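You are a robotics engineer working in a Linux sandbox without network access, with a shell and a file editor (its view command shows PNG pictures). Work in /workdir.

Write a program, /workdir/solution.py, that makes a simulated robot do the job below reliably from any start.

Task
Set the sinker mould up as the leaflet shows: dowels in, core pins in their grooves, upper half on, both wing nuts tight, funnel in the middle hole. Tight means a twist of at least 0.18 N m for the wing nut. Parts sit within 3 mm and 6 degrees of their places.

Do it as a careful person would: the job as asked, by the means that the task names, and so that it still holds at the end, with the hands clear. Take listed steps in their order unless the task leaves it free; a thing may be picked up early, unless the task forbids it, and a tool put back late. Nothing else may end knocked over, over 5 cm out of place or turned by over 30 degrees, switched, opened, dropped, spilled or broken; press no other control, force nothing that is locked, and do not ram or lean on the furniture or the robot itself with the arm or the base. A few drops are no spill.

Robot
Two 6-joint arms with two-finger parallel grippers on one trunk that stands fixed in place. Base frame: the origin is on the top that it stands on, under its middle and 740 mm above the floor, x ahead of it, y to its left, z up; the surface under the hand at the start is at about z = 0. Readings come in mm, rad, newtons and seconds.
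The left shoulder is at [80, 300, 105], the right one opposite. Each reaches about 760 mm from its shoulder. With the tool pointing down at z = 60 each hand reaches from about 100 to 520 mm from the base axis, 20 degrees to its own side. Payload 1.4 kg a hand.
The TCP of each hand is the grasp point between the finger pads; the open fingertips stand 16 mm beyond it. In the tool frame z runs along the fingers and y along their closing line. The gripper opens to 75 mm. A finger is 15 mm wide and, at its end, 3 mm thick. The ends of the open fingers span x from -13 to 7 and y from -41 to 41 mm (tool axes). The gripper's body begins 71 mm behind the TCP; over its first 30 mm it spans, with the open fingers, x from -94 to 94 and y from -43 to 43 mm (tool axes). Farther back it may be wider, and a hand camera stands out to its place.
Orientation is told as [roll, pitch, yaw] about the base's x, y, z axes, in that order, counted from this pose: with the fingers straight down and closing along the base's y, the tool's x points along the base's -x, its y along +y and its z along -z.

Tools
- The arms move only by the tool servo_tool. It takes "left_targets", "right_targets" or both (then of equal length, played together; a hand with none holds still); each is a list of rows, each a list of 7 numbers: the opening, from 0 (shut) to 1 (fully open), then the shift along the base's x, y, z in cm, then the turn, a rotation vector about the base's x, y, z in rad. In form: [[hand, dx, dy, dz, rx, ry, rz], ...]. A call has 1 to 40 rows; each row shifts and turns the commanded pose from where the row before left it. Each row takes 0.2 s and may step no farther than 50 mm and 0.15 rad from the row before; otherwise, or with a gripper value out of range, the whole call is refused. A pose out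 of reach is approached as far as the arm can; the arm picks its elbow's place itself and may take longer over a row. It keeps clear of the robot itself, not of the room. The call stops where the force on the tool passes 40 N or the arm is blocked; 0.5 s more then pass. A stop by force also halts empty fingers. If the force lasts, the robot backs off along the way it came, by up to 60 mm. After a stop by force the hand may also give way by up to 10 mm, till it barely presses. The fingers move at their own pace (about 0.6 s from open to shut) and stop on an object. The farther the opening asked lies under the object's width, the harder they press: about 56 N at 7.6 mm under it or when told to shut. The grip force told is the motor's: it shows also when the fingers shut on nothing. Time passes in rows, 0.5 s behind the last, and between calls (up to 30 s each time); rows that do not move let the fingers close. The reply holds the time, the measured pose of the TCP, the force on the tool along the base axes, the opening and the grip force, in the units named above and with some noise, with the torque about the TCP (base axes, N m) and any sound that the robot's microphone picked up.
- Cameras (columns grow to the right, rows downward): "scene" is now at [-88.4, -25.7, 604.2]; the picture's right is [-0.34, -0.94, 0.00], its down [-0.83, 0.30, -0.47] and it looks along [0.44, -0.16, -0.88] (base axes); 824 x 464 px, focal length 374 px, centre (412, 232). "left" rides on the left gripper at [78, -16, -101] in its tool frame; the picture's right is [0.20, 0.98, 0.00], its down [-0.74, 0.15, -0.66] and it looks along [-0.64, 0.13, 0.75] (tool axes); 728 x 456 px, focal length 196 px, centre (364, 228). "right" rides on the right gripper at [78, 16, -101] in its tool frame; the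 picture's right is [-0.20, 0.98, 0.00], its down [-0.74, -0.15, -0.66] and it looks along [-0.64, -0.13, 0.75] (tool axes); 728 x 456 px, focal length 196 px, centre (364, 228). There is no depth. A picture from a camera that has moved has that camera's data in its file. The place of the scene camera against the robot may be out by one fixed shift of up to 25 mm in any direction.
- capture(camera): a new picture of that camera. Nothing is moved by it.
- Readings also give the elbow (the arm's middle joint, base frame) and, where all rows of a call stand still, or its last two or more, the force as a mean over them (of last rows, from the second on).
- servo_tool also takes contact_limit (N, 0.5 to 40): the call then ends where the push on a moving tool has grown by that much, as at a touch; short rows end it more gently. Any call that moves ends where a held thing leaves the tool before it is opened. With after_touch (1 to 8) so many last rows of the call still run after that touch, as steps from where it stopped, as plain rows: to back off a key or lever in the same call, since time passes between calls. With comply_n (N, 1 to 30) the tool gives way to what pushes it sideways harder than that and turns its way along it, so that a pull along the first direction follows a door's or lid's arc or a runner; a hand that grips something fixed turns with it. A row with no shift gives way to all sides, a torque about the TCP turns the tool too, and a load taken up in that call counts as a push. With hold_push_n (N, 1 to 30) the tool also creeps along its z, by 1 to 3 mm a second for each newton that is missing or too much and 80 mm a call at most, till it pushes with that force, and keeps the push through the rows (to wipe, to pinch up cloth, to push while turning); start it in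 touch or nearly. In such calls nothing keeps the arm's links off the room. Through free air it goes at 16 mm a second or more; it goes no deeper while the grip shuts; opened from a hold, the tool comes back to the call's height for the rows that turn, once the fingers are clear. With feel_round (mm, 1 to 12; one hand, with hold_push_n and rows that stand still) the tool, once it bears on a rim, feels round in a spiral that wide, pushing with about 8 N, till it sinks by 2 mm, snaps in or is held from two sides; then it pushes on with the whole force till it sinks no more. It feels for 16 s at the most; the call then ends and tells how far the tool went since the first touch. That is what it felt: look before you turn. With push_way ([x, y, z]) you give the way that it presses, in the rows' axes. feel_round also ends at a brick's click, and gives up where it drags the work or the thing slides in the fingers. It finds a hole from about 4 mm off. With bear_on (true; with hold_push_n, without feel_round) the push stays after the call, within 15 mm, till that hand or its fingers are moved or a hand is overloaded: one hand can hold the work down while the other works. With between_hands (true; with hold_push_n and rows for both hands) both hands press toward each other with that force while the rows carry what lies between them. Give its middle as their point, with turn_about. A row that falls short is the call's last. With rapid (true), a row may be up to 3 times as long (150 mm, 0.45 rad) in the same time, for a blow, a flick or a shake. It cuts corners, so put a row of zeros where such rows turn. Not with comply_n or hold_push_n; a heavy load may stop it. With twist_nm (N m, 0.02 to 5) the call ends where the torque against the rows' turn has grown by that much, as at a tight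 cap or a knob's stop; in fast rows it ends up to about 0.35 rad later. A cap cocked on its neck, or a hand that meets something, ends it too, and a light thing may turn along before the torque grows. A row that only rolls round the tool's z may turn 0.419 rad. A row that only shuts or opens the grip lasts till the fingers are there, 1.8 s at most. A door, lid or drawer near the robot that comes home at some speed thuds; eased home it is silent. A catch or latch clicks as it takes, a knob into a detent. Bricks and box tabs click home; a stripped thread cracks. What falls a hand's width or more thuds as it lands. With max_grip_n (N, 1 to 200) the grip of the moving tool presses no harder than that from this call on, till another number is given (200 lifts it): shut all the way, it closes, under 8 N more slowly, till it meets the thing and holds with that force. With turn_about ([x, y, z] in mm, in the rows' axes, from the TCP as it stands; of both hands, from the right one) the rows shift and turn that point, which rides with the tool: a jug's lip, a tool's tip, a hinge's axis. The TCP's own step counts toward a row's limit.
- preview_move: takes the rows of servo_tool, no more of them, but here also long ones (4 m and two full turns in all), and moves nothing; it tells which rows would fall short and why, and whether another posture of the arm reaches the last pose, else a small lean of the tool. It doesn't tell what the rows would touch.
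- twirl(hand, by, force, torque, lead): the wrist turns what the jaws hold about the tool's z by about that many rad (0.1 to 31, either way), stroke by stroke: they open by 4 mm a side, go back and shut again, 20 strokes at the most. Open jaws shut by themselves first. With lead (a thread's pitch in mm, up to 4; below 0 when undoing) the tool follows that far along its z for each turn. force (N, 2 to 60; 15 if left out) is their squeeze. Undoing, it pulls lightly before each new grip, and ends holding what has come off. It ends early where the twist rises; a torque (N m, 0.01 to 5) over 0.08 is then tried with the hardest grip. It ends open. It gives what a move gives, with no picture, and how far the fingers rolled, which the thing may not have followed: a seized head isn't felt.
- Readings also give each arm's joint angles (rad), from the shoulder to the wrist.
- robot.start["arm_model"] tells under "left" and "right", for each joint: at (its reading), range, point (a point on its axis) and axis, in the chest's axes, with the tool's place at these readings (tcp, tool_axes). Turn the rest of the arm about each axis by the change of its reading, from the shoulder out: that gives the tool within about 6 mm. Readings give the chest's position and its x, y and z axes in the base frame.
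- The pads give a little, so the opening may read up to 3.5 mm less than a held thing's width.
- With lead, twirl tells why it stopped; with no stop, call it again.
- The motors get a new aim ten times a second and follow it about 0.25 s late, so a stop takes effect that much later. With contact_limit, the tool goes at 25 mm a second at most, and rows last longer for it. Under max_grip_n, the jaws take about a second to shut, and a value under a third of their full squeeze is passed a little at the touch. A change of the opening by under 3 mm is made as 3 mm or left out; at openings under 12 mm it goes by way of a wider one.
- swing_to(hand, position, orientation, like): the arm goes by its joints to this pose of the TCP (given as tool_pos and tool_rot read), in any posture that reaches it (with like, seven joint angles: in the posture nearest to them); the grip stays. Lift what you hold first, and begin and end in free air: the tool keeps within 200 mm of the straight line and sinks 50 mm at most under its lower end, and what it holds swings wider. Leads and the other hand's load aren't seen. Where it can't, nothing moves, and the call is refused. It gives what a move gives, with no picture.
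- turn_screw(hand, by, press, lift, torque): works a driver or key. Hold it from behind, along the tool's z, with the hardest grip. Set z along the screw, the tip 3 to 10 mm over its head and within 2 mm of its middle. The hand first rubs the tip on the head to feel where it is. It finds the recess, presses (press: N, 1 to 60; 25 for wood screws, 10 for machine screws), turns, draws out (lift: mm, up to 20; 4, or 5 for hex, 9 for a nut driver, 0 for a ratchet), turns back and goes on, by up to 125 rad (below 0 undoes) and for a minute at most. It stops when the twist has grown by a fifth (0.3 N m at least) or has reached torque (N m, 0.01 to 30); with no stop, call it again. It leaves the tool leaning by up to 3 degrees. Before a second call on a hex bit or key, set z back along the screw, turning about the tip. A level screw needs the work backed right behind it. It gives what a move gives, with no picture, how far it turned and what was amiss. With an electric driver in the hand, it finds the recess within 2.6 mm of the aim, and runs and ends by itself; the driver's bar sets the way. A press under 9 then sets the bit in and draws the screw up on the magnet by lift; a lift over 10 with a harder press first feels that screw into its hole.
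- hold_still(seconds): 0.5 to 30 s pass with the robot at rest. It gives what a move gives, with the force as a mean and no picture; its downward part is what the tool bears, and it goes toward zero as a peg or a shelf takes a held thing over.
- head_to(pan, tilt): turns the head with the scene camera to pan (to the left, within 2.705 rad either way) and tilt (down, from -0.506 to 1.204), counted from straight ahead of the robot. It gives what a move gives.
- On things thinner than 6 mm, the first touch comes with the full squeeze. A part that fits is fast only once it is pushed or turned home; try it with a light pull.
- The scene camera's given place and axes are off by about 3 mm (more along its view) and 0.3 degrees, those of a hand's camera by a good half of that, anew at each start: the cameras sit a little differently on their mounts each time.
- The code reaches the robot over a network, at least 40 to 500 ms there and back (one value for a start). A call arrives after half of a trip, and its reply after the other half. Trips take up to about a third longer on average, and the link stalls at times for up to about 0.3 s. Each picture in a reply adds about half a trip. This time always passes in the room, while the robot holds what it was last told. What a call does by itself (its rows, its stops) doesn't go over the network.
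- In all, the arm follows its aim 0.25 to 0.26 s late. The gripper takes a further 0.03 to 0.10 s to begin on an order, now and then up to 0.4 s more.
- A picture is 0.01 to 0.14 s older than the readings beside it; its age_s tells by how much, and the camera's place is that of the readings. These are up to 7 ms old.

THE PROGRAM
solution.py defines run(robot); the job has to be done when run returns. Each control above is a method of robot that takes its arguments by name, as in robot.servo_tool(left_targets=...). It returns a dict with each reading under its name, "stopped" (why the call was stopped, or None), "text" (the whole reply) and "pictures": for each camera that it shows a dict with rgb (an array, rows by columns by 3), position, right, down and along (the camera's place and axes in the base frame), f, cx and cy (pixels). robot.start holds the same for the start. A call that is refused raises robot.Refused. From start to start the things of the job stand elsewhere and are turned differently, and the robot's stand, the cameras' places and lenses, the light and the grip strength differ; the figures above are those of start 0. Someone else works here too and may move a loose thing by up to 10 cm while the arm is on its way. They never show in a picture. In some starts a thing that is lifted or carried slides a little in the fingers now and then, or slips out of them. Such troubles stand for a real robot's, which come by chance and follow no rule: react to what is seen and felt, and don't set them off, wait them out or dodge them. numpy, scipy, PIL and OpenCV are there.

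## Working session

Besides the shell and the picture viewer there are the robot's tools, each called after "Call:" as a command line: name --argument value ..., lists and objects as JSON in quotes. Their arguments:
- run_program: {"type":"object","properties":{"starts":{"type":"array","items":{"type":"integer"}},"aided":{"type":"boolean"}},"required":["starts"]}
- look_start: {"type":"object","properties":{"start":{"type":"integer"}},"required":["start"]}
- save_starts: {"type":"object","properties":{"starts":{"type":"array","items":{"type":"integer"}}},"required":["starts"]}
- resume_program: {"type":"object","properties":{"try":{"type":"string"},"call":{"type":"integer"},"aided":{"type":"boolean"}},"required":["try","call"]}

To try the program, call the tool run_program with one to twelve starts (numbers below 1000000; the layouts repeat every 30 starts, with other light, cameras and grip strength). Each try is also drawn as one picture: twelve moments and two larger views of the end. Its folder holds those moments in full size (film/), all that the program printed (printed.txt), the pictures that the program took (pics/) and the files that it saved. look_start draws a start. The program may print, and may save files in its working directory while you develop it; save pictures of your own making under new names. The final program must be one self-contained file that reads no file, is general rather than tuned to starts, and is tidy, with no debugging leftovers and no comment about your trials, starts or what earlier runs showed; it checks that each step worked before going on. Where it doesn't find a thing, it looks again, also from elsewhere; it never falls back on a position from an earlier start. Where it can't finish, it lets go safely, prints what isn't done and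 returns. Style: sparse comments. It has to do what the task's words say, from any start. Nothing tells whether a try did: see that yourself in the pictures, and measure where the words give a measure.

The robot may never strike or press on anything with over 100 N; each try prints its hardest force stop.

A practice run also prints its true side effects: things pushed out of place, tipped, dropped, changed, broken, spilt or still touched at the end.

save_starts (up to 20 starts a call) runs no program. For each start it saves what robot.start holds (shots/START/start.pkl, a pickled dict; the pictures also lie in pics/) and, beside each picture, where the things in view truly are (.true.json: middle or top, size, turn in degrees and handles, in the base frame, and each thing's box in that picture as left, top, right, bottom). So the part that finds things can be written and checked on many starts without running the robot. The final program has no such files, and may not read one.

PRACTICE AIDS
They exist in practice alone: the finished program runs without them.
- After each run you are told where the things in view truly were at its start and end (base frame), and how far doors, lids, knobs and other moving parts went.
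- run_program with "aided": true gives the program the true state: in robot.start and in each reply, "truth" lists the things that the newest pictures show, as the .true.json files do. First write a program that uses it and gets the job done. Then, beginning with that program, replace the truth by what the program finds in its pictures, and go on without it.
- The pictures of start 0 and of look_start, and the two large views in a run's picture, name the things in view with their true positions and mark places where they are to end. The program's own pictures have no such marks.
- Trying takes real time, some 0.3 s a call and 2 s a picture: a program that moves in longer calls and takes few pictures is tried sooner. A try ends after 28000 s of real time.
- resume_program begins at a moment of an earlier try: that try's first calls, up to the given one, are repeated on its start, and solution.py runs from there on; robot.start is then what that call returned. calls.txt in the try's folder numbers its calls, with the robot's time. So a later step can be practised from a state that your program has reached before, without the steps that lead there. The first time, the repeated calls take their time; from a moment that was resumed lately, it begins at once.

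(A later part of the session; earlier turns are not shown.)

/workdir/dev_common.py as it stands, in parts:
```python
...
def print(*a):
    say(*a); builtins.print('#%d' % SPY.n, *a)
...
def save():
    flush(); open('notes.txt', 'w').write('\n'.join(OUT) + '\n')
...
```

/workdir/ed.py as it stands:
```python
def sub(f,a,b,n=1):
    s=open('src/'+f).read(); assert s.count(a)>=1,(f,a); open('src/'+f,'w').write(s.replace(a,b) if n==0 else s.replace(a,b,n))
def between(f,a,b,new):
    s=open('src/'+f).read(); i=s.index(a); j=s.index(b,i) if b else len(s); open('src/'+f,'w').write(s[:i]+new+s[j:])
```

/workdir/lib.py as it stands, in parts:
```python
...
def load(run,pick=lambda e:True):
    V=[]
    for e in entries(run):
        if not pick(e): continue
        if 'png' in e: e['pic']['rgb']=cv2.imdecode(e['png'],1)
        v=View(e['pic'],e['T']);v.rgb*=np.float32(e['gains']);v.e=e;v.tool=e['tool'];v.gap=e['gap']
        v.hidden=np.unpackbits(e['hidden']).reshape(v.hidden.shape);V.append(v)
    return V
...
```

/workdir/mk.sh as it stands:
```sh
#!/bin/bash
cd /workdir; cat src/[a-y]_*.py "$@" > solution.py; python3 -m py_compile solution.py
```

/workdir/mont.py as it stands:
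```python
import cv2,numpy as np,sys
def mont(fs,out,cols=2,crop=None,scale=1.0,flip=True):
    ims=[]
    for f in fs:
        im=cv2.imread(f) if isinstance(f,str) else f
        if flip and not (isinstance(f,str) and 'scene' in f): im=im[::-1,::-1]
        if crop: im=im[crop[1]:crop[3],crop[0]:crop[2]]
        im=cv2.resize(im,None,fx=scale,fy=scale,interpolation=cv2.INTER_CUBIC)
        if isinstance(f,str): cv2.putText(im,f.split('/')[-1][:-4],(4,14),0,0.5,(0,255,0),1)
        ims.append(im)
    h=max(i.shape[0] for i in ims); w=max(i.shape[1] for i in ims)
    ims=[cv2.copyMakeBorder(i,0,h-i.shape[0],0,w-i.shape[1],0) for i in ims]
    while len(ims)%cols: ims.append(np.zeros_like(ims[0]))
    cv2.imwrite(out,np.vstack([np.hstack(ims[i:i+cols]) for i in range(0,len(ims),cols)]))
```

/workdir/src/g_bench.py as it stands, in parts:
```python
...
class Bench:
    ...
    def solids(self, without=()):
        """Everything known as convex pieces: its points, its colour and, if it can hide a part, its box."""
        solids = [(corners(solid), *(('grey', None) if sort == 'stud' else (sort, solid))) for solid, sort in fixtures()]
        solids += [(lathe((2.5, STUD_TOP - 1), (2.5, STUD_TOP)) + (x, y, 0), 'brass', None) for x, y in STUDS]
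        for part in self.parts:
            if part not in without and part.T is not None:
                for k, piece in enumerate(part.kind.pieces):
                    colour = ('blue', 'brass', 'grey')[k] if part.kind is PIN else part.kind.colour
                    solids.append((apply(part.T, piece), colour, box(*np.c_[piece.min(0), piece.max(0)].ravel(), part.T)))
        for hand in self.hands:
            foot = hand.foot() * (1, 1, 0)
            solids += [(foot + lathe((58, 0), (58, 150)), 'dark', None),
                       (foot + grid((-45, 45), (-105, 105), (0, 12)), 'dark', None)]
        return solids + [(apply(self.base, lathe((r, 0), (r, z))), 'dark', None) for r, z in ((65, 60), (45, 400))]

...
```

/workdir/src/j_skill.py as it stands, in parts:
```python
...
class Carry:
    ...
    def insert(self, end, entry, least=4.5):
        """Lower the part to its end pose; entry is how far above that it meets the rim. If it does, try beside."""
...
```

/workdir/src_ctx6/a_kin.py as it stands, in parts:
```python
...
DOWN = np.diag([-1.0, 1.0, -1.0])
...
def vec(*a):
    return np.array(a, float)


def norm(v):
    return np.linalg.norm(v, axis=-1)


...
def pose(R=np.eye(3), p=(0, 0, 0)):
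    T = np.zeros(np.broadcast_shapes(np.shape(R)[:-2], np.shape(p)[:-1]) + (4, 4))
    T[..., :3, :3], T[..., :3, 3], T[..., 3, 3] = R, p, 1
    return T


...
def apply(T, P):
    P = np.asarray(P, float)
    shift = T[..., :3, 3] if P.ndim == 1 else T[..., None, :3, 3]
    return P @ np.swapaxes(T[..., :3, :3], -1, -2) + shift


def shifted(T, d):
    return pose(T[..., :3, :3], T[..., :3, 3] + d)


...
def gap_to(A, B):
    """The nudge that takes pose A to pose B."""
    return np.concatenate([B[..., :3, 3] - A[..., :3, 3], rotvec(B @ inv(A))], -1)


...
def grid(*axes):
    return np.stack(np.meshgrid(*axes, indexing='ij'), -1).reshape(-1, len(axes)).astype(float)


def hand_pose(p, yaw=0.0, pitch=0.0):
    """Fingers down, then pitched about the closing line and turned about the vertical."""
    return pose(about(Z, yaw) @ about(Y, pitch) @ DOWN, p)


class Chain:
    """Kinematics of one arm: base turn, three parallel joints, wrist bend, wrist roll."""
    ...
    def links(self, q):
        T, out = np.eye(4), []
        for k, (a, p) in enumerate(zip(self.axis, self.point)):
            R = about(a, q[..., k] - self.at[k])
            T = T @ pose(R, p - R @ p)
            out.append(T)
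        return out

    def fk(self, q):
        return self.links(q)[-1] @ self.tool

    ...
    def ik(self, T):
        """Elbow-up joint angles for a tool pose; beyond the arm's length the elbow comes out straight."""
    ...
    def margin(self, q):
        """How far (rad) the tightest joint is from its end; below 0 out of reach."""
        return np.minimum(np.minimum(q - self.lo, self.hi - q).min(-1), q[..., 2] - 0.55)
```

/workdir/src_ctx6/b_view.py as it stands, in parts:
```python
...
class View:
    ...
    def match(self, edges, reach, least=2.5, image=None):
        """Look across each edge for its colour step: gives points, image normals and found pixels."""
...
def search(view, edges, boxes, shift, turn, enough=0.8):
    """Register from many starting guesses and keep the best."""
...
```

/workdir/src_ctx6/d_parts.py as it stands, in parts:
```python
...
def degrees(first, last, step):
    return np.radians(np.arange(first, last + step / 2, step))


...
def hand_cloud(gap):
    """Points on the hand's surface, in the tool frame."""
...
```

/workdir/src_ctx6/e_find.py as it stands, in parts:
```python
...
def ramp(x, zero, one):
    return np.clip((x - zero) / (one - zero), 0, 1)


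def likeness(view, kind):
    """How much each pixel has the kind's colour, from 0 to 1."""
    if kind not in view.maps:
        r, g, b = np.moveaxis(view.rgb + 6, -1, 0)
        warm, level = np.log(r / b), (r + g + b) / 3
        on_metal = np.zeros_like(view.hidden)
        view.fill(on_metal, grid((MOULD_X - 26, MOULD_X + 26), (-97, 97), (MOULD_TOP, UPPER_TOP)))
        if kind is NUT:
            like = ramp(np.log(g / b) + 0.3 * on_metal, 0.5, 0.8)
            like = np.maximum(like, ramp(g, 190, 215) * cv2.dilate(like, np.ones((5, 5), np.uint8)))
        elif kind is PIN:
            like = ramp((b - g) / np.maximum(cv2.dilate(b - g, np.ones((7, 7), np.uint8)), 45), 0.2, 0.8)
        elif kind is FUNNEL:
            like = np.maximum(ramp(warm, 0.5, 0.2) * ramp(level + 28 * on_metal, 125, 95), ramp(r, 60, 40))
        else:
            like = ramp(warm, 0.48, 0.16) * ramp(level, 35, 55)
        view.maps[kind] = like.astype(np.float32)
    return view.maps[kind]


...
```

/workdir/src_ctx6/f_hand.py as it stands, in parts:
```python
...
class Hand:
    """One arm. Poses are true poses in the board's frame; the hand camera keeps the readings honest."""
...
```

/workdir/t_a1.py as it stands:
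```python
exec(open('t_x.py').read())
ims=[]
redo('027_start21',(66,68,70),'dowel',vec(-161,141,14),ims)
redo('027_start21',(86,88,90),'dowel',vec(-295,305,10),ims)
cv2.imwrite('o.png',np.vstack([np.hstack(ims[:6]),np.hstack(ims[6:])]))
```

View /workdir/o.png

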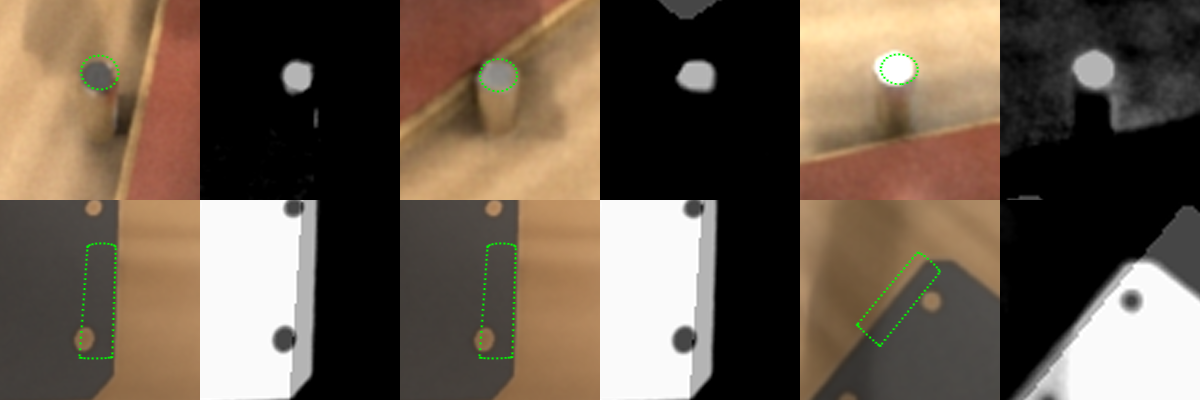

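```bash
cd /workdir && cat > /tmp/e2.py <<'EOF'
import sys; sys.path.insert(0, '/workdir')
from ed import *
sub('e_find.py', """            like = ramp(warm, 0.48, 0.16) * ramp(level, 35, 55)
""", """            like = ramp(warm, 0.48, 0.16) * ramp(level, 35, 55)
            like = ramp(like, np.minimum(cv2.blur(like, (55, 55)), 0.4), 1)
""")
sub('g_bench.py', "grid((-45, 45), (-105, 105), (0, 12))", "grid((-58, 58), (-118, 118), (0, 12))")
EOF
python3 /tmp/e2.py; sed -i "s/^exec(open('t_x.py').read())/exec(open('t_x.py').read().split('if __name__')[0])/" t_a1.py; python3 t_a1.py; python3 t_x.py; grep -n -B9 -A3 "Setback" runs/027_start17/notes.txt | sed 's/  */ /g; s/\[ /[/g' | cut -c1-150
```

```text
(66, 68, 70) dowel 0.59 [ 0.32  0.89 -0.03] 0.0 0 t0.3
(507, 509) core pin 0.76 [-0.53  0.42 -0.12] 90.0 90 t0.1
(666, 668) core pin 0.76 [ 0.2  -0.31  0.67] 88.0 90 t0.2
(661, 663) core pin 0.78 [0.35 0.26 0.24] 90.0 90 t0.2
(1228, 1230) wing nut 0.80 [-0.03  0.06 -0.05] 0.0 0 t0.6
(1374, 1376) wing nut 0.76 [0.24 0.28 0.07] 0.0 0 t0.5
(1378, 1380) wing nut 0.75 [ 0.47  0.4  -0.39] 0.0 0 t0.9
(503, 505) dowel 0.80 [-0.01  0.36  0.09] 1.0 180 t0.4
(1164, 1166) upper half 0.93 [-0.25 -0.45  0.6 ] 0.0 0 t0.9
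183-#592 examine wing nut 0.86 [-59.8 -85. 81. ] t0 | err [0.2 -0. -0. ] t0
184-#594 examine wing nut 0.84 [-59.8 -85. 80.8] t0 | err [0.2 0. -0.2] t0
185-#596 examine wing nut 0.86 [-152.6 -279. 7.8] t90 | err [0.4 -0. -0.2] t90
186-#598 examine wing nut 0.83 [-152.4 -279.2 7.8] t90 | err [0.6 -0.2 -0.2] t90
187-PLAN wing nut 17.9 right 18.0 -156,-278,27 y74 p0 r0 -> 67,-237,42 y43 p0 r0 False
188-#600 refresh wing nut 0.77 [-152.5 -279.1 7.8] t90 | err [0.5 -0.1 -0.2] t90
189-#606 at grip 14.0 miss [-1.1 -0.6 -0. ] shift [-0.1 0.4 1. ] roll 2
190-#607 shut 18 r [-0.1 0.3 -0.6 -0. 0. 0.2] F [0. 0. 1.] M [0.05 0.02 -0.01] gap 15.9
191- #609 servo_tool STOP stopped in row 2 (right hand): the held thing left the tool; the commanded pose is now the measured one []
192:Setback: the wing nut slipped out of the fingers.
193-#613 examine wing nut 0.82 [-150.9 -280.5 7.8] t90 | err [1.1 -0.5 -0.2] t90
194-#615 JUMP right [0.1 0.1 0.1 -0.1 0. -0.1] (106, 108) 2.0
195-#615 examine wing nut 0.83 [-150.8 -280.3 7.8] t92 | err [1.2 -0.3 -0.2] t90
196-PLAN wing nut 19.5 right 12.0 -152,-297,21 y-59 p0 r0 -> -194,27,22 y61 p0 r0 False
197-#617 refresh wing nut 0.84 [-150.8 -280.2 7.7] t91 | err [1.2 -0.2 -0.3] t90
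198-#623 at grip 30.3 miss [7. -12.9 -66.8] shift [-0. 0.1 0.1] roll -12
199-#628 at grip 30.5 miss [7.1 -12.9 -66.9] shift [0.1 0. 0. ] roll -12
200-#633 at grip 30.6 miss [7.1 -12.9 -67.1] shift [0.1 0. -0.2] roll -12
201:Setback: the hand does not get to the wing nut.
202-#637 examine wing nut 0.82 [-150.8 -280. 7.8] t92 | err [1.2 -0. -0.2] t90
203-#639 examine wing nut 0.84 [-150.9 -280.3 7.8] t88 | err [1.1 -0.3 -0.2] t90
204-PLAN wing nut 19.4 right 12.0 -149,-302,21 y119 p0 r0 -> 51,-252,37 y60 p0 r0 False
--
210-#662 laid r [-0.5 -0.3 0.4 0.1 -0.2 0.2] F [1.5 0.7 0.6] M [-0.01 0.05 0. ] gap 10.6
211-#663 laid wing nut 0.00 [70.2 -240.5 23.7] t88 | err [1.2 0.5 -0.3] t90
212-#667 examine wing nut 0.83 [69.1 -241. 21.8] t90 | err [0.1 0. -0.2] t90
213-#669 examine wing nut 0.84 [69.5 -241. 21.8] t90 | err [0.5 -0. -0.2] t90
214-PLAN wing nut 12.8 right 39 69,-249,30 y-87 p-37 r0 -> -199,-107,21 y90 p42 r0 False
215-#671 refresh wing nut 0.81 [69.8 -241.5 21.8] t90 | err [0.8 -0.5 -0.2] t90
216-#678 at grip 1.0 miss [-2. 0.1 -1.4] shift [0.7 -0. 0.8] roll -16
217-#679 shut 39 r [0. 0.5 0.1 0.5 0.1 -0.3] F [1.2 -1.5 1.7] M [-0.04 -0.04 -0.05] gap 38.2
218- #681 servo_tool STOP stopped in row 2 (right hand): the held thing left the tool; the commanded pose is now the measured one []
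219:Setback: the wing nut slipped out of the fingers.
220-#685 examine wing nut 0.83 [73.1 -240.9 21.8] t90 | err [0.1 -0.9 -0.2] t90
221-#687 examine wing nut 0.81 [73.1 -240.8 21.8] t90 | err [0.1 -0.8 -0.2] t90
222-PLAN wing nut 13.2 right 39 73,-249,30 y91 p37 r0 -> -67,31,91 y-179 p-42 r0 FalseTraceback (most recent call last):
  File "/workdir/t_a1.py", line 4, in <module>
    redo('027_start21',(86,88,90),'dowel',vec(-295,305,10),ims)
    ~~~~^^^^^^^^^^^^^^^^^^^^^^^^^^^^^^^^^^^^^^^^^^^^^^^^^^^^^^^
  File "<string>", line 19, in redo
TypeError: 'NoneType' object is not subscriptable
```

```bash
cd /workdir && for r in 13 2 20; do echo == $r; grep -n -B8 -A3 "Setback" runs/027_start$r/notes.txt | sed 's/  */ /g; s/\[ /[/g' | cut -c1-150; done
```

```text
== 13
181-#562 JUMP right [0. -0.3 -0.5 -0.1 0.2 0.1] (118, 138) 2.0
182-#562 refresh wing nut 0.65 [-195.4 -62.8 7.6] t91 | err [-0.4 0.2 -0.4] t90
183-#568 JUMP right [0.6 0.4 1.1 0. 0. 0. ] (83, 99) 2.0
184-#568 at grip 23.2 miss [0.6 1.6 -28.7] shift [0.8 0.8 -0.4] roll -14
185-#573 JUMP right [0.1 -0. -0.1 0. -0. 0.1] (104, 121) 2.0
186-#573 at grip 24.0 miss [0.6 1.6 -28.6] shift [1. 0.7 -0.5] roll -14
187-#578 JUMP right [0.1 -0. 0. -0. 0. -0. ] (101, 117) 2.0
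188-#578 at grip 23.9 miss [0.9 1.4 -28.6] shift [0.9 0.8 -0.4] roll -14
189:Setback: the hand does not get to the wing nut.
190-#584 examine wing nut 0.86 [-195. -63.5 7.8] t89 | err [-0. -0.5 -0.2] t90
191-#587 examine wing nut 0.85 [-195. -63.5 7.8] t89 | err [-0. -0.5 -0.2] t90
192-PLAN wing nut 16.6 left 39 -196,-67,17 y-113 p-7 r0 -> -60,39,91 y-89 p62 r0 False
== 2
202-#655 stroke wing nut 0.87 [-59.7 84.7 82.8] t0 | err [0.3 -0.3 -1.2] t0 -0.3
203-#661 stroke wing nut 0.85 [-59.7 84.7 82. ] t0 | err [0.3 -0.3 -2. ] t0 1.7
204-twists [0.03 0.05 0.04 0. 0.01 0.03 0.02 0.04 0.01 0.05 0.06 -0.01 0.02 0.01 0.01 0.06] 38.2 [1.75 -4.17 2.3 ]
205-#682 stroke wing nut 0.85 [-59.7 84.7 81.3] t0 | err [0.3 -0.3 -1.7] t0 0.0
206-twists [0. 0.09 0.05 0.08 0.02 0.09 0.08 0.02 0.01 0.07 0.07 0.05 0.01 0.08 -0.04 0.01] 38.2 [-0.3 -1.81 -0.71]
207-#703 stroke wing nut 0.84 [-59.8 84.7 80.8] t0 | err [0.2 -0.3 -1.2] t0 0.5
208-twists [0.07 0.03 0.01 0.04 0.03 0.03 0.06 0.07 0.03 0.01 0.05 0.06 0.05 0.1 0.07 0.02] 38.2 [-2.45 -3.19 8.63]
209-#724 stroke wing nut 0.41 [-59.9 84.9 80.1] t0 | err [0.1 -0.1 -1.9] t0 -2.3
210:Setback: the fingers closed to 3 mm on the wing nut.
211-#730 examine wing nut 0.74 [-59.8 85. 80.1] t0 | err [0.2 -0. -1.9] t0
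212-#732 examine wing nut 0.83 [-60. 84.5 82.2] t0 | err [-0. -0.5 0.2] t0
213-#734 refresh wing nut 0.82 [-60. 84.1 82.2] t0 | err [0. -0.9 0.2] t0
== 20
157-#420 examine wing nut 0.88 [-199.1 -149.1 10.5] t0 | err [-0.1 -0.1 -0.5] t0
158-#422 examine wing nut 0.43 [-199.1 -149.1 10.5] t0 | err [-19.1 -75.1 -0.5] t0
159-#425 JUMP right [-1.6 0.3 0.4 0.1 0.1 0.2] (69, 83) 2.0
160-#425 examine wing nut 0.31 [-199.1 -149.1 10.5] t0 | err [-19.1 -75.1 -0.5] t0
161-#427 examine wing nut none
162-#429 examine wing nut none
163-#438 examine wing nut 0.76 [-179.9 -74.4 10.5] t0 | err [0.1 -0.4 -0.5] t0
164-#440 examine wing nut 0.85 [-180.2 -74.4 10.5] t0 | err [-0.2 -0.4 -0.5] t0
165:Setback: the wing nut was not where it had been.
166-#442 examine wing nut 0.86 [-180.2 -73.6 10.5] t0 | err [-0.2 0.4 -0.5] t0
167-#444 examine wing nut 0.83 [-180.1 -73.9 10.6] t0 | err [-0.1 0.1 -0.4] t0
168-PLAN wing nut 9.2 right 39 -180,-73,21 y88 p0 r0 -> -60,-85,105 y-59 p0 r0 True
```

```bash
cd /workdir && ls runs/027_start17; sed -n '615,622p' runs/027_start17/calls.txt | cut -c1-300; grep -n "PLAN" runs/027_start13/notes.txt | tail -9 | cut -c1-140; grep -l preview dev_*.py
```

```text
calls.txt
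film
film.png
log.pkl
notes.txt
pics
printed.txt
solution.py
615 847.5 s capture
616 854.0 s servo_tool
617 854.1 s capture
618 855.1 s servo_tool
619 855.8 s servo_tool
620 856.6 s servo_tool
621 857.4 s servo_tool
622 858.2 s servo_tool
100:PLAN upper half 7.6 right 56 65,-1,45 y89 p7 r0 -> -59,-1,74 y90 p7 r0 True
113:PLAN wing nut 19.7 right 16.0 24,-289,28 y90 p0 r0 -> 59,-249,45 y55 p0 r0 False
123:PLAN wing nut 16.3 right 39 53,-238,31 y-33 p30 r0 -> 56,-245,36 y-119 p-39 r0 False
135:PLAN wing nut 6.1 right 39 58,-244,36 y45 p0 r2 -> -60,-85,105 y150 p0 r0 True
170:PLAN wing nut 21.5 right 12.0 94,-259,29 y-90 p0 r0 -> -189,-73,31 y95 p0 r0 False
180:PLAN wing nut 14.6 right 39 -199,-70,16 y63 p37 r0 -> 52,95,37 y-59 p-32 r0 False
192:PLAN wing nut 16.6 left 39 -196,-67,17 y-113 p-7 r0 -> -60,39,91 y-89 p62 r0 False
202:PLAN wing nut 5.9 left 39 -60,37,90 y-101 p2 r5 -> -60,85,105 y-164 p0 r0 True
235:PLAN funnel 5.3 right 37.5 56,-139,52 y40 p7 r0 -> -60,0,96 y59 p7 r0 True
```

```bash
cd /workdir && cat > dev_exp12.py <<'EOF'

def run(robot):
    h = Hand.__new__(Hand)
    st = robot.start
    print(list(st))
    base = pose(p=(-340, -50, 0))
    r = robot.hold_still(seconds=0.5)
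    R = Rotation.from_euler('xyz', r['right_tool_rot']).as_matrix() @ DOWN
    now = pose(R, r['right_tool_pos'])
    for p, yaw, pitch in (((188, -247, 21), -59, 0), ((188, -247, 21), 119, 0), ((141, -70, 16), 63, 37), ((141, -70, 16), 63, 0), ((160, -70, 16), 63, 37)):
        T = hand_pose(p, np.radians(yaw), np.radians(pitch))
        e = gap_to(now, shifted(T, 80 * Z)); e2 = gap_to(shifted(T, 80 * Z), T)
        rows = [[1.0, *map(float, x[:3] / 10), *map(float, x[3:])] for x in (e, e2)]
        out = robot.preview_move(right_targets=rows)
        print(p, yaw, pitch, {k: v for k, v in out.items() if not k.startswith(('left', 'right', 'chest'))})
EOF
./mk.sh dev_exp12.py
```

```text
(no output)
```

Call:
run_program --starts '[17]' --aided true

```text
start 17: the program ran to its end; ended at 1 s after 6 calls; force stops 0; side effects: none; picture: runs/028_start17/film.png
truly, at the start (base frame, mm): core pin middle [267.0, 260.0, 28.0], turned -90.0 degrees; core pin middle [267.0, 210.0, 28.0], turned -90.0 degrees; core pin middle [382.0, 260.0, 28.0], turned -90.0 degrees; core pin middle [382.0, 210.0, 28.0], turned -90.0 degrees; steel dowel middle [469.0, -22.0, 28.0], turned -25.0 degrees; steel dowel middle [171.0, -135.0, 14.0], turned 131.0 degrees; upper mould half middle [405.0, 50.0, 30.0], turned -90.0 degrees; pouring funnel middle [266.0, -249.0, 14.0], turned 5.0 degrees; wing nut middle [461.0, -84.0, 22.0], turned 104.0 degrees; wing nut middle [187.0, -229.0, 8.0], turned 33.0 degrees; casting board middle [340.0, 50.0, 14.0], turned -90.0 degrees; sinker mould middle [266.0, 50.0, 49.0], turned -90.0 degrees; mould leaflet middle [614.0, 22.0, 133.0], turned -88.0 degrees
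truly, at the end (base frame, mm): core pin middle [267.0, 260.0, 28.0], turned -90.0 degrees; core pin middle [267.0, 210.0, 28.0], turned -90.0 degrees; core pin middle [382.0, 260.0, 28.0], turned -90.0 degrees; core pin middle [382.0, 210.0, 28.0], turned -90.0 degrees; steel dowel middle [469.0, -22.0, 28.0], turned -25.0 degrees; steel dowel middle [171.0, -135.0, 14.0], turned 131.0 degrees; upper mould half middle [405.0, 50.0, 30.0], turned -90.0 degrees; pouring funnel middle [266.0, -249.0, 14.0], turned 5.0 degrees; wing nut middle [461.0, -84.0, 22.0], turned 104.0 degrees; wing nut middle [187.0, -229.0, 8.0], turned 33.0 degrees; casting board middle [340.0, 50.0, 14.0], turned -90.0 degrees; sinker mould middle [266.0, 50.0, 49.0], turned -90.0 degrees; mould leaflet middle [614.0, 22.0, 133.0], turned -88.0 degrees
0.0, 16.0]}, {'name': 'casting board', 'centre': [340.0, 50.0, 14.0], 'size': [530.0, 300.0, 28.0], 'yaw': -90.0, 'tilt': 0, 'foot_top_z': [0.0, 28.0]}, {'name': 'sinker mould', 'centre': [266.0, 50.0, 49.0], 'size': [236.0, 104.0, 70.0], 'yaw': -90.0, 'tilt': 0, 'foot_top_z': [14.0, 84.0]}, {'name': 'mould leaflet', 'centre': [614.0, 22.0, 133.0], 'size': [420.0, 193.0, 265.0], 'yaw': -88.0, 'tilt': 0, 'foot_top_z': [0.0, 265.0]}], 'pictures': {}}
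(160, -70, 16) 63 37 {'stopped': None, 'text': 'right hand would fall short: row 1, 2 (row 1: joint 4 at its end (1 is at the shoulder); short by 166.0 mm and 0.628 rad; another posture of the arm reaches the last pose)', 'truth': [{'name': 'core pin', 'centre': [267.0, 260.0, 28.0], 'size': [14.0, 14.0, 83.0], 'yaw': -90.0, 'tilt': 90, 'foot_top_z': [21.0, 35.0]}, {'name': 'core pin', 'centre': [267.0, 210.0, 28.0], 'size': [14.0, 14.0, 83.0], 'yaw': -90.0, 'tilt': 90, 'foot_top_z': [21.0, 35.0]}, {'name': 'core pin', 'centre': [382.0, 260.0, 28.0], 'size': [14.0, 14.0, 83.0], 'yaw': -90.0, 'tilt': 90, 'foot_top_z': [21.0, 35.0]}, {'name': 'core pin', 'centre': [382.0, 210.0, 28.0], 'size': [14.0, 14.0, 83.0], 'yaw': -90.0, 'tilt': 90, 'foot_top_z': [21.0, 35.0]}, {'name': 'steel dowel', 'centre': [469.0, -22.0, 28.0], 'size': [12.0, 12.0, 28.0], 'yaw': -25.0, 'tilt': 0, 'foot_top_z': [14.0, 42.0]}, {'name': 'steel dowel', 'centre': [171.0, -135.0, 14.0], 'size': [12.0, 12.0, 28.0], 'yaw': 131.0, 'tilt': 0, 'foot_top_z': [0.0, 28.0]}, {'name': 'upper mould half', 'centre': [405.0, 50.0, 30.0], 'size': [198.0, 56.0, 18.0], 'yaw': -90.0, 'tilt': 0, 'foot_top_z': [21.0, 39.0]}, {'name': 'pouring funnel', 'centre': [266.0, -249.0, 14.0], 'size': [38.0, 38.0, 38.0], 'yaw': 5.0, 'tilt': 65, 'foot_top_z': [-11.0, 40.0]}, {'name': 'wing nut', 'centre': [461.0, -84.0, 22.0], 'size': [39.0, 16.0, 21.0], 'yaw': 104.0, 'tilt': 90, 'foot_top_z': [14.0, 30.0]}, {'name': 'wing nut', 'centre': [187.0, -229.0, 8.0], 'size': [39.0, 16.0, 21.0], 'yaw': 33.0, 'tilt': 90, 'foot_top_z': [0.0, 16.0]}, {'name': 'casting board', 'centre': [340.0, 50.0, 14.0], 'size': [530.0, 300.0, 28.0], 'yaw': -90.0, 'tilt': 0, 'foot_top_z': [0.0, 28.0]}, {'name': 'sinker mould', 'centre': [266.0, 50.0, 49.0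], 'size': [236.0, 104.0, 70.0], 'yaw': -90.0, 'tilt': 0, 'foot_top_z': [14.0, 84.0]}, {'name': 'mould leaflet', 'centre': [614.0, 22.0, 133.0], 'size': [420.0, 193.0, 265.0], 'yaw': -88.0, 'tilt': 0, 'foot_top_z': [0.0, 265.0]}], 'pictures': {}}
```

```bash
cd /workdir && cat > dev_exp12.py <<'EOF'

def run(robot):
    import pickle
    st = robot.start
    chest = pose(Rotation.from_matrix(np.array(st['chest axes']).T).as_matrix(), st['chest position'])
    C = Chain(st['arm_model']['right'], chest)
    r = robot.hold_still(seconds=0.5)
    now = pose(Rotation.from_euler('xyz', r['right_tool_rot']).as_matrix() @ DOWN, r['right_tool_pos'])
    q0, out, rng = C.ik(now), [], np.random.default_rng(1)
    while len(out) < 700:
        p = vec(rng.uniform(80, 290), rng.uniform(-380, 120), rng.choice([18, 18, 40, 90]))
        yaw, pitch = rng.uniform(-np.pi, np.pi), rng.choice([0, 0, 30, -30, 45, -45, 60])
        T = hand_pose(p, yaw, np.radians(pitch))
        q = C.ik(T)
        if C.margin(q) < 0.04 or norm(gap_to(C.fk(q), T)) > 1: continue
        cloud = apply(T, hand_cloud(50))
        if norm(cloud[:, :2]).min() < 45 or cloud[:, 2].min() < -5: continue
        up = q - (0, 0.25, 0, 0, 0, 0)
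        poses = np.array([now, *C.fk(np.linspace(q0, up, 13)[1:]), *C.fk(np.linspace(up, q, 4)[1:])])
        rows = [[0.66, *map(float, x[:3] / 10), *map(float, x[3:])] for x in gap_to(poses[:-1], poses[1:])]
        try: text = robot.preview_move(right_targets=rows)['text']
        except robot.Refused as e: text = 'REF ' + str(e)
        out.append((p, yaw, pitch, q, text))
    pickle.dump(out, open('prev.pkl', 'wb'))
EOF
./mk.sh dev_exp12.py
```

```text
(no output)
```

Call:
run_program --starts '[17]'

```text
start 17: the program ran to its end; ended at 35 s after 701 calls; force stops 0; side effects: none; picture: runs/029_start17/film.png
truly, at the start (base frame, mm): core pin middle [267.0, 260.0, 28.0], turned -90.0 degrees; core pin middle [267.0, 210.0, 28.0], turned -90.0 degrees; core pin middle [382.0, 260.0, 28.0], turned -90.0 degrees; core pin middle [382.0, 210.0, 28.0], turned -90.0 degrees; steel dowel middle [469.0, -22.0, 28.0], turned -25.0 degrees; steel dowel middle [171.0, -135.0, 14.0], turned 131.0 degrees; upper mould half middle [405.0, 50.0, 30.0], turned -90.0 degrees; pouring funnel middle [266.0, -249.0, 14.0], turned 5.0 degrees; wing nut middle [461.0, -84.0, 22.0], turned 104.0 degrees; wing nut middle [187.0, -229.0, 8.0], turned 33.0 degrees; casting board middle [340.0, 50.0, 14.0], turned -90.0 degrees; sinker mould middle [266.0, 50.0, 49.0], turned -90.0 degrees; mould leaflet middle [614.0, 22.0, 133.0], turned -88.0 degrees
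truly, at the end (base frame, mm): core pin middle [267.0, 260.0, 28.0], turned -90.0 degrees; core pin middle [267.0, 210.0, 28.0], turned -90.0 degrees; core pin middle [382.0, 260.0, 28.0], turned -90.0 degrees; core pin middle [382.0, 210.0, 28.0], turned -90.0 degrees; steel dowel middle [469.0, -22.0, 28.0], turned -25.0 degrees; steel dowel middle [171.0, -135.0, 14.0], turned 131.0 degrees; upper mould half middle [405.0, 50.0, 30.0], turned -90.0 degrees; pouring funnel middle [266.0, -249.0, 14.0], turned 5.0 degrees; wing nut middle [461.0, -84.0, 22.0], turned 104.0 degrees; wing nut middle [187.0, -229.0, 8.0], turned 33.0 degrees; casting board middle [340.0, 50.0, 14.0], turned -90.0 degrees; sinker mould middle [266.0, 50.0, 49.0], turned -90.0 degrees; mould leaflet middle [614.0, 22.0, 133.0], turned -88.0 degrees
```

```bash
cd /workdir && cat > t_a2.py <<'EOF'
exec(open('lib.py').read())
import re, collections
D=pickle.load(open('runs/029_start17/prev.pkl','rb'))
c=collections.Counter(re.sub(r'[\d.]+','N',re.sub(r'row \d+(, \d+)+','row N',d[4])) for d in D)
for k,v in c.most_common(): print(v,k[:220])
for d in [d for d in D if 'short' in d[4]][:14]: print(d[0].round(),round(np.degrees(d[1])),d[2],d[3],d[4][28:170])
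EOF
python3 t_a2.py
```

```text
536 every row is in reach
86 right hand would fall short: row N (row N: the arm would meet the robot's body; short by N mm and N rad; no clear posture reaches the last pose from here)
37 right hand would fall short: row N (row N: the arm would meet the robot's body; short by N mm and N rad; no clear posture reaches the last pose from here; it does with the tool turned by [-N, N, N] rad about the base axe
14 right hand would fall short: row N (row N: the arm would meet the robot's body; short by N mm and N rad; no clear posture reaches the last pose from here; it does with the tool turned by [-N, N, -N] rad about the base ax
13 right hand would fall short: row N (row N: the arm would meet the robot's body; short by N mm and N rad; no clear posture reaches the last pose from here; it does with the tool turned by [N, N, N] rad about the base axes
4 right hand would fall short: row N (row N: the arm would meet the robot's body; short by N mm and N rad; no clear posture reaches the last pose from here; it does with the tool turned by [-N, -N, N] rad about the base ax
4 right hand would fall short: row N (row N: the arm would meet the robot's body; short by N mm and N rad; no clear posture reaches the last pose from here; it does with the tool turned by [-N, -N, -N] rad about the base a
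4 right hand would fall short: row N (row N: the arm would meet the robot's body; short by N mm and N rad; no clear posture reaches the last pose from here; it does with the tool turned by [N, N, -N] rad about the base axe
2 right hand would fall short: row N (row N: the arm would meet the robot's body; short by N mm and N rad; no clear posture reaches the last pose from here; it does with the tool turned by [N, -N, N] rad about the base axe
[ 138. -376.   90.] 79 45 [ 0.58 -0.28  2.59  1.43  2.1  -0.63]  row 10, 11, 12, 15 (row 10: the arm would meet the robot's body; short by 4.0 mm and 0.017 rad; no clear posture reaches the last pose from h
[ 163. -377.   40.] -28 0 [-0.61 -0.34  2.45  1.03  1.57 -0.11]  row 11, 12 (row 11: the arm would meet the robot's body; short by 8.0 mm and 0.017 rad; no clear posture reaches the last pose from here; it 
[ 190. -226.   18.] 159 30 [ 1.43 -0.41  2.78  0.9   2.08 -1.3 ]  row 11, 12, 13, 14, 15 (row 11: the arm would meet the robot's body; short by 6.0 mm and 0.07 rad; no clear posture reaches the last pose fro
[ 198. -186.   40.] 38 -45 [ 0.72 -1.07  2.85  0.58  1.61  0.04]  row 10, 11, 12, 13, 14, 15 (row 10: the arm would meet the robot's body; short by 19.0 mm and 0.105 rad; no clear posture reaches the last po
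[  90. -293.   40.] 13 0 [ 0.23 -0.85  2.66  1.33  1.57  0.  ]  row 9, 10, 11, 12 (row 9: the arm would meet the robot's body; short by 8.0 mm and 0.017 rad; no clear posture reaches the last pose from her
[  84. -339.   18.] -31 0 [-0.79 -0.76  2.72  1.18  1.57 -0.25]  row 9, 10, 11, 12 (row 9: the arm would meet the robot's body; short by 16.0 mm and 0.035 rad; no clear posture reaches the last pose from he
[ 210. -255.   40.] 161 30 [ 1.17 -0.72  2.8   1.02  2.09 -1.65]  row 11, 12, 13, 14, 15 (row 11: the arm would meet the robot's body; short by 7.0 mm and 0.087 rad; no clear posture reaches the last pose fr
[  94. -340.   18.] 27 0 [-0.27 -0.83  2.74  1.23  1.57 -0.75]  row 10, 11, 12, 13, 14, 15 (row 10: the arm would meet the robot's body; short by 23.0 mm and 0.035 rad; no clear posture reaches the last po
[ 123. -203.   90.] -26 -30 [ 1.38 -0.57  2.38  1.49  2.07  1.88]  row 12 (row 12: the arm would meet the robot's body; short by 6.0 mm and 0.035 rad; no clear posture reaches the last pose from here; it does
[ 133. -330.   18.] 50 -30 [-0.98 -0.74  2.72  1.32  1.07 -1.89]  row 10, 11, 12, 13, 14, 15 (row 10: the arm would meet the robot's body; short by 21.0 mm and 0.087 rad; no clear posture reaches the last po
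[ 169. -367.   18.] 90 0 [-0.21 -0.62  2.68  1.08  1.57 -1.78]  row 12, 14, 15 (row 12: the arm would meet the robot's body; short by 22.0 mm and 0.14 rad; no clear posture reaches the last pose from here;
[  98. -224.   90.] 89 0 [ 1.26 -0.59  2.38  1.35  1.57 -0.29]  row 12 (row 12: the arm would meet the robot's body; short by 20.0 mm and 0.122 rad; no clear posture reaches the last pose from here; it doe
[ 127. -333.   90.] 92 60 [ 1.13  0.1   2.58  1.46  1.97 -0.25]  row 10, 11, 12, 15 (row 10: the arm would meet the robot's body; short by 17.0 mm and 0.105 rad; no clear posture reaches the last pose from 
[ 189. -316.   40.] 15 -30 [-0.32 -0.95  2.71  0.93  1.29 -0.52]  row 10, 11, 12, 14, 15 (row 10: the arm would meet the robot's body; short by 19.0 mm and 0.07 rad; no clear posture reaches the last pose fr
```

```bash
cd /workdir && cat > t_a2.py <<'EOF'
exec(open('lib.py').read())
import re
D=pickle.load(open('runs/029_start17/prev.pkl','rb'))
st=pickle.load(open('shots/17/start.pkl','rb'))
chest = pose(Rotation.from_matrix(np.array(st['chest axes']).T).as_matrix(), st['chest position'])
C = Chain(st['arm_model']['right'], chest)
print(C.point, C.wrist, C.lo, C.hi)
R=[]
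for p,yaw,pitch,q,text in D:
    m=re.search(r'short: row ([\d, ]+)',text); bad=bool(m and '15' in m.group(1).replace(' ','').split(','))
    T=hand_pose(p,yaw,np.radians(pitch)); P=apply(T,hand_cloud(50)); 
    L=C.links(q); a,b=apply(L[1],C.point[1]),apply(L[1],C.point[2]); 
    def seg(P,a,b): t=np.clip((P-a)@(b-a)/norm(b-a)**2,0,1); return norm(P-a-t[:,None]*(b-a)).min()
    R.append((bad,norm(P[:,:2]).min(),seg(P,C.point[0]*(1,1,0),a),seg(P,a,b),q[2],*p,np.degrees(yaw),pitch))
R=np.array(R)
np.save('/tmp/R.npy',R)
own=np.minimum(R[:,2],R[:,3])
far=own>110
print('trunk: bad',np.sort(R[far&(R[:,0]>0),1]).round()); print('ok',np.sort(R[far&(R[:,0]==0),1]).round()[:30])
k=R[:,1]>100
print('own bad',np.sort(own[k&(R[:,0]>0)]).round()[-30:]); print('ok',np.sort(own[k&(R[:,0]==0)]).round()[:40])
for r in R[k&(R[:,0]>0)&(own>55)]: print(r.round(1))
EOF
python3 t_a2.py
```

```text
[[  60.2  -299.8    64.3 ]
 [  80.2  -299.73  105.2 ]
 [  80.22 -299.82  369.24]
 [ 325.16 -299.79  429.22]
 [ 399.15 -299.74  468.78]
 [ 434.41 -299.77  429.29]] [ 399.15 -299.8   429.29] [-2.58 -1.54  0.03 -1.54  0.03 -2.06] [3.02 2.06 3.05 1.54 3.11 2.06]
trunk: bad []
ok [45. 45. 47. 48. 48. 49. 49. 49. 49. 50. 51. 51. 51. 52. 53. 53. 53. 54. 55. 56. 57. 57. 57. 60. 61. 61. 62. 62. 64. 65.]
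own bad [34. 35. 35. 35. 35. 37. 37. 38. 39. 39. 40. 40. 41. 41. 43. 43. 43. 44. 45. 46. 47. 47. 47. 49. 53. 56. 56. 57. 61. 62.]
ok [ 1.  1.  3.  4.  4.  4.  5.  5.  6.  6.  6.  6.  6.  7.  9.  9. 10. 11. 11. 16. 16. 18. 19. 20. 20. 23. 23. 24. 24. 27. 30. 31. 33. 34. 35. 35. 35. 36. 38. 40.]
[   1.   143.1   58.2   56.8    2.4  144.6 -206.3   90.   165.4    0. ]
[   1.   177.5   64.4   60.7    2.5   96.9 -194.4   18.     4.7   30. ]
[   1.   343.8   55.7   56.3    2.7  195.  -336.3   18.  -131.9   30. ]
[   1.   370.2   62.1   62.1    2.5  171.6 -363.7   40.  -122.3   45. ]
[   1.   319.6   55.6   56.2    2.7  225.  -342.4   18.    19.9  -30. ]
```

```bash
cd /workdir && cat >> t_a2.py <<'EOF'
print('---')
k=R[:,2]>62
print('bad',np.sort(R[k&(R[:,0]>0),3]).round()); print('ok',np.sort(R[k&(R[:,0]==0),3]).round()[:30])
for p,yaw,pitch in (((188,-247,21),-59,0),((141,-70,16),63,37),((191,-252,21),119,0)):
    T=hand_pose(p,np.radians(yaw),np.radians(pitch)); q=C.ik(T); P=apply(T,hand_cloud(50)); L=C.links(q); a,b=apply(L[1],C.point[1]),apply(L[1],C.point[2])
    print(p,q,C.margin(q),norm(P[:,:2]).min(),seg(P,C.point[0]*(1,1,0),a),seg(P,a,b))
EOF
python3 t_a2.py | sed -n '/---/,$p'; cat > t_a3.py <<'EOF'
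exec(open('lib.py').read())
V=load('027_start13',lambda e:e['n'] in (562,568))+load('027_start17',lambda e:e['n'] in (617,623))
for v in V: print(v.e['n'],v.tool[:3,3])
mont([np.clip(v.rgb[:,:,::-1],0,255).astype('u1') for v in V],'o.png',2,scale=.8)
EOF
python3 t_a3.py
```

```text
---
bad [45. 47. 49. 61. 62. 63. 65. 90.]
ok [24. 43. 43. 46. 47. 48. 54. 57. 57. 57. 60. 61. 63. 63. 63. 65. 65. 66. 66. 66. 67. 67. 67. 67. 68. 68. 68. 68. 69. 69.]
(188, -247, 21) [ 0.1  -0.41  2.57  0.98  1.57  1.13] 0.48310327863555624 213.60445163097216 61.77039232980966 61.77039232980966
(141, -70, 16) [1.19 0.75 1.55 1.49 1.52 0.07] 0.04598303356927391 105.5789025692007 209.02417994640172 117.03323441751877
(191, -252, 21) [ 0.67 -0.47  2.6   1.01  1.57 -1.41] 0.45221012446076125 194.25834522817243 63.91351076456244 63.91351076456244
562 [-209.63  -88.5    45.55]
568 [-205.99  -84.03   39.86]
617 [-167.92 -297.91   88.6 ]
623 [-167.87 -297.76   88.4 ]
```

View /workdir/o.png

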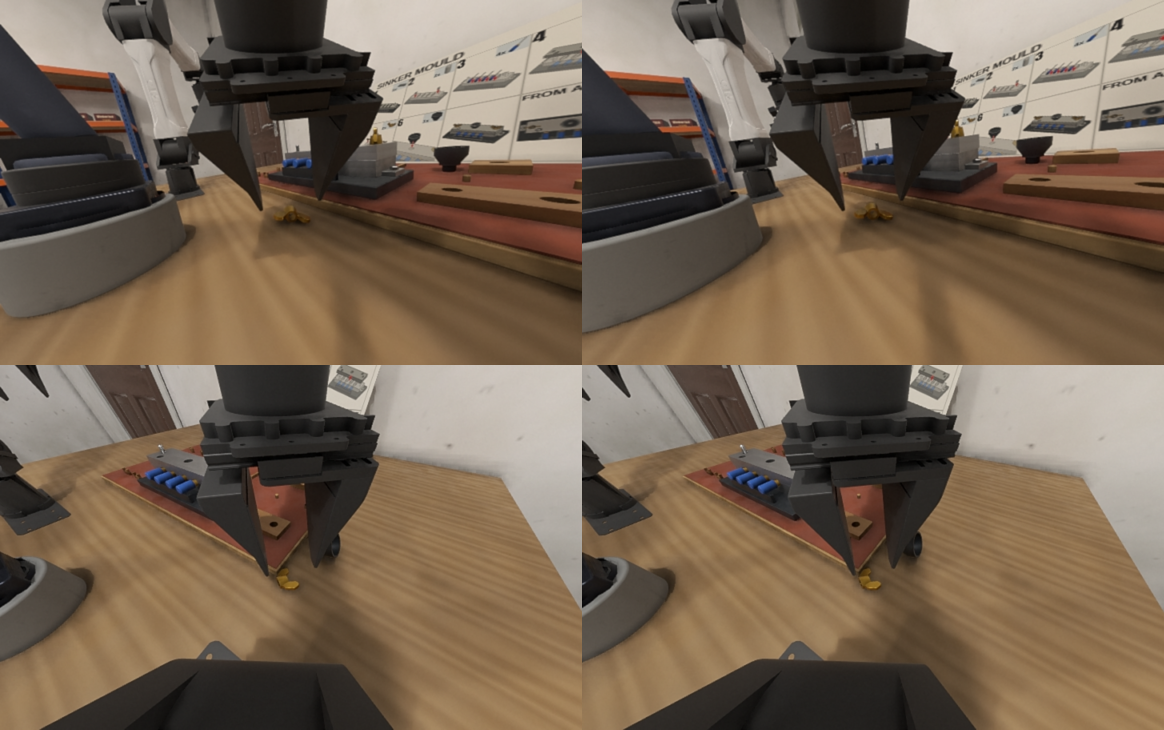

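```bash
cd /workdir && cat > t_sc.py <<'EOF'
import glob,re,sys,numpy as np,collections
S=collections.defaultdict(list)
for f in sorted(sum((glob.glob(f'runs/{r}*/notes.txt') for r in sys.argv[1:]),[])):
    rows=[]
    for l in open(f):
        m=re.match(r'#(\d+) examine (.+?) (-?[\d.]+) \[(.*?)\] t(\d+) \| err \[(.*?)\]',l)
        if m: rows.append((int(m[1]),m[2],float(m[3]),np.array(m[4].split(),float),np.linalg.norm(np.array(m[6].split(),float)[:2]),int(m[5])))
    for a,b in zip(rows,rows[1:]+[None]):
        if b is None or b[1]!=a[1] or np.linalg.norm(b[3]-a[3])>6 or b[0]-a[0]>4:
            S[a[1],a[4]<4].append((a[2],f[5:-10],a[0],a[5]))
for k in sorted(S):
    v=sorted(S[k]); print(k,len(v),[(s,r,n,t) for s,r,n,t in (v[:5] if k[1] else v[-5:])])
EOF
python3 t_sc.py 024 025 026 027
```

```text
('core pin', np.False_) 15 [(0.76, '024_start4', 209, 87), (0.77, '025_start15', 142, 87), (0.77, '025_start22', 173, 87), (0.77, '027_start18', 231, 87), (0.79, '024_start1', 260, 89)]
('core pin', np.True_) 184 [(0.58, '024_start3', 251, 93), (0.59, '024_start1', 290, 93), (0.67, '024_start3', 151, 89), (0.67, '024_start4', 213, 93), (0.68, '024_start3', 223, 90)]
('dowel', np.False_) 5 [(0.0, '027_start21', 64, 90), (0.29, '027_start21', 52, 90), (0.3, '026_start10', 56, 90), (0.62, '027_start21', 90, 90), (0.68, '027_start21', 88, 90)]
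('dowel', np.True_) 104 [(0.52, '027_start17', 53, 1), (0.52, '027_start21', 70, 0), (0.62, '025_start15', 104, 1), (0.62, '027_start18', 66, 0), (0.63, '024_start1', 124, 1)]
('funnel', np.False_) 22 [(0.58, '024_start5', 734, 65), (0.76, '024_start3', 25, 65), (0.77, '024_start3', 23, 65), (0.89, '024_start0', 24, 65), (0.89, '024_start1', 24, 65)]
('funnel', np.True_) 72 [(0.08, '024_start2', 914, 0), (0.08, '024_start5', 825, 0), (0.11, '024_start1', 889, 0), (0.12, '024_start2', 960, 0), (0.12, '024_start2', 1027, 0)]
('upper half', np.True_) 36 [(0.83, '024_start1', 359, 0), (0.85, '027_start18', 336, 0), (0.86, '024_start2', 307, 1), (0.87, '027_start13', 294, 0), (0.87, '027_start2', 313, 0)]
('wing nut', np.False_) 13 [(0.8, '026_start7', 527, 142), (0.81, '024_start4', 380, 138), (0.81, '026_start7', 125, 145), (0.82, '025_start15', 494, 90), (0.82, '026_start0', 772, 133)]
('wing nut', np.True_) 416 [(0.64, '024_start3', 615, 90), (0.64, '026_start4', 624, 90), (0.65, '026_start4', 591, 90), (0.65, '026_start4', 653, 90), (0.65, '026_start4', 682, 90)]
```

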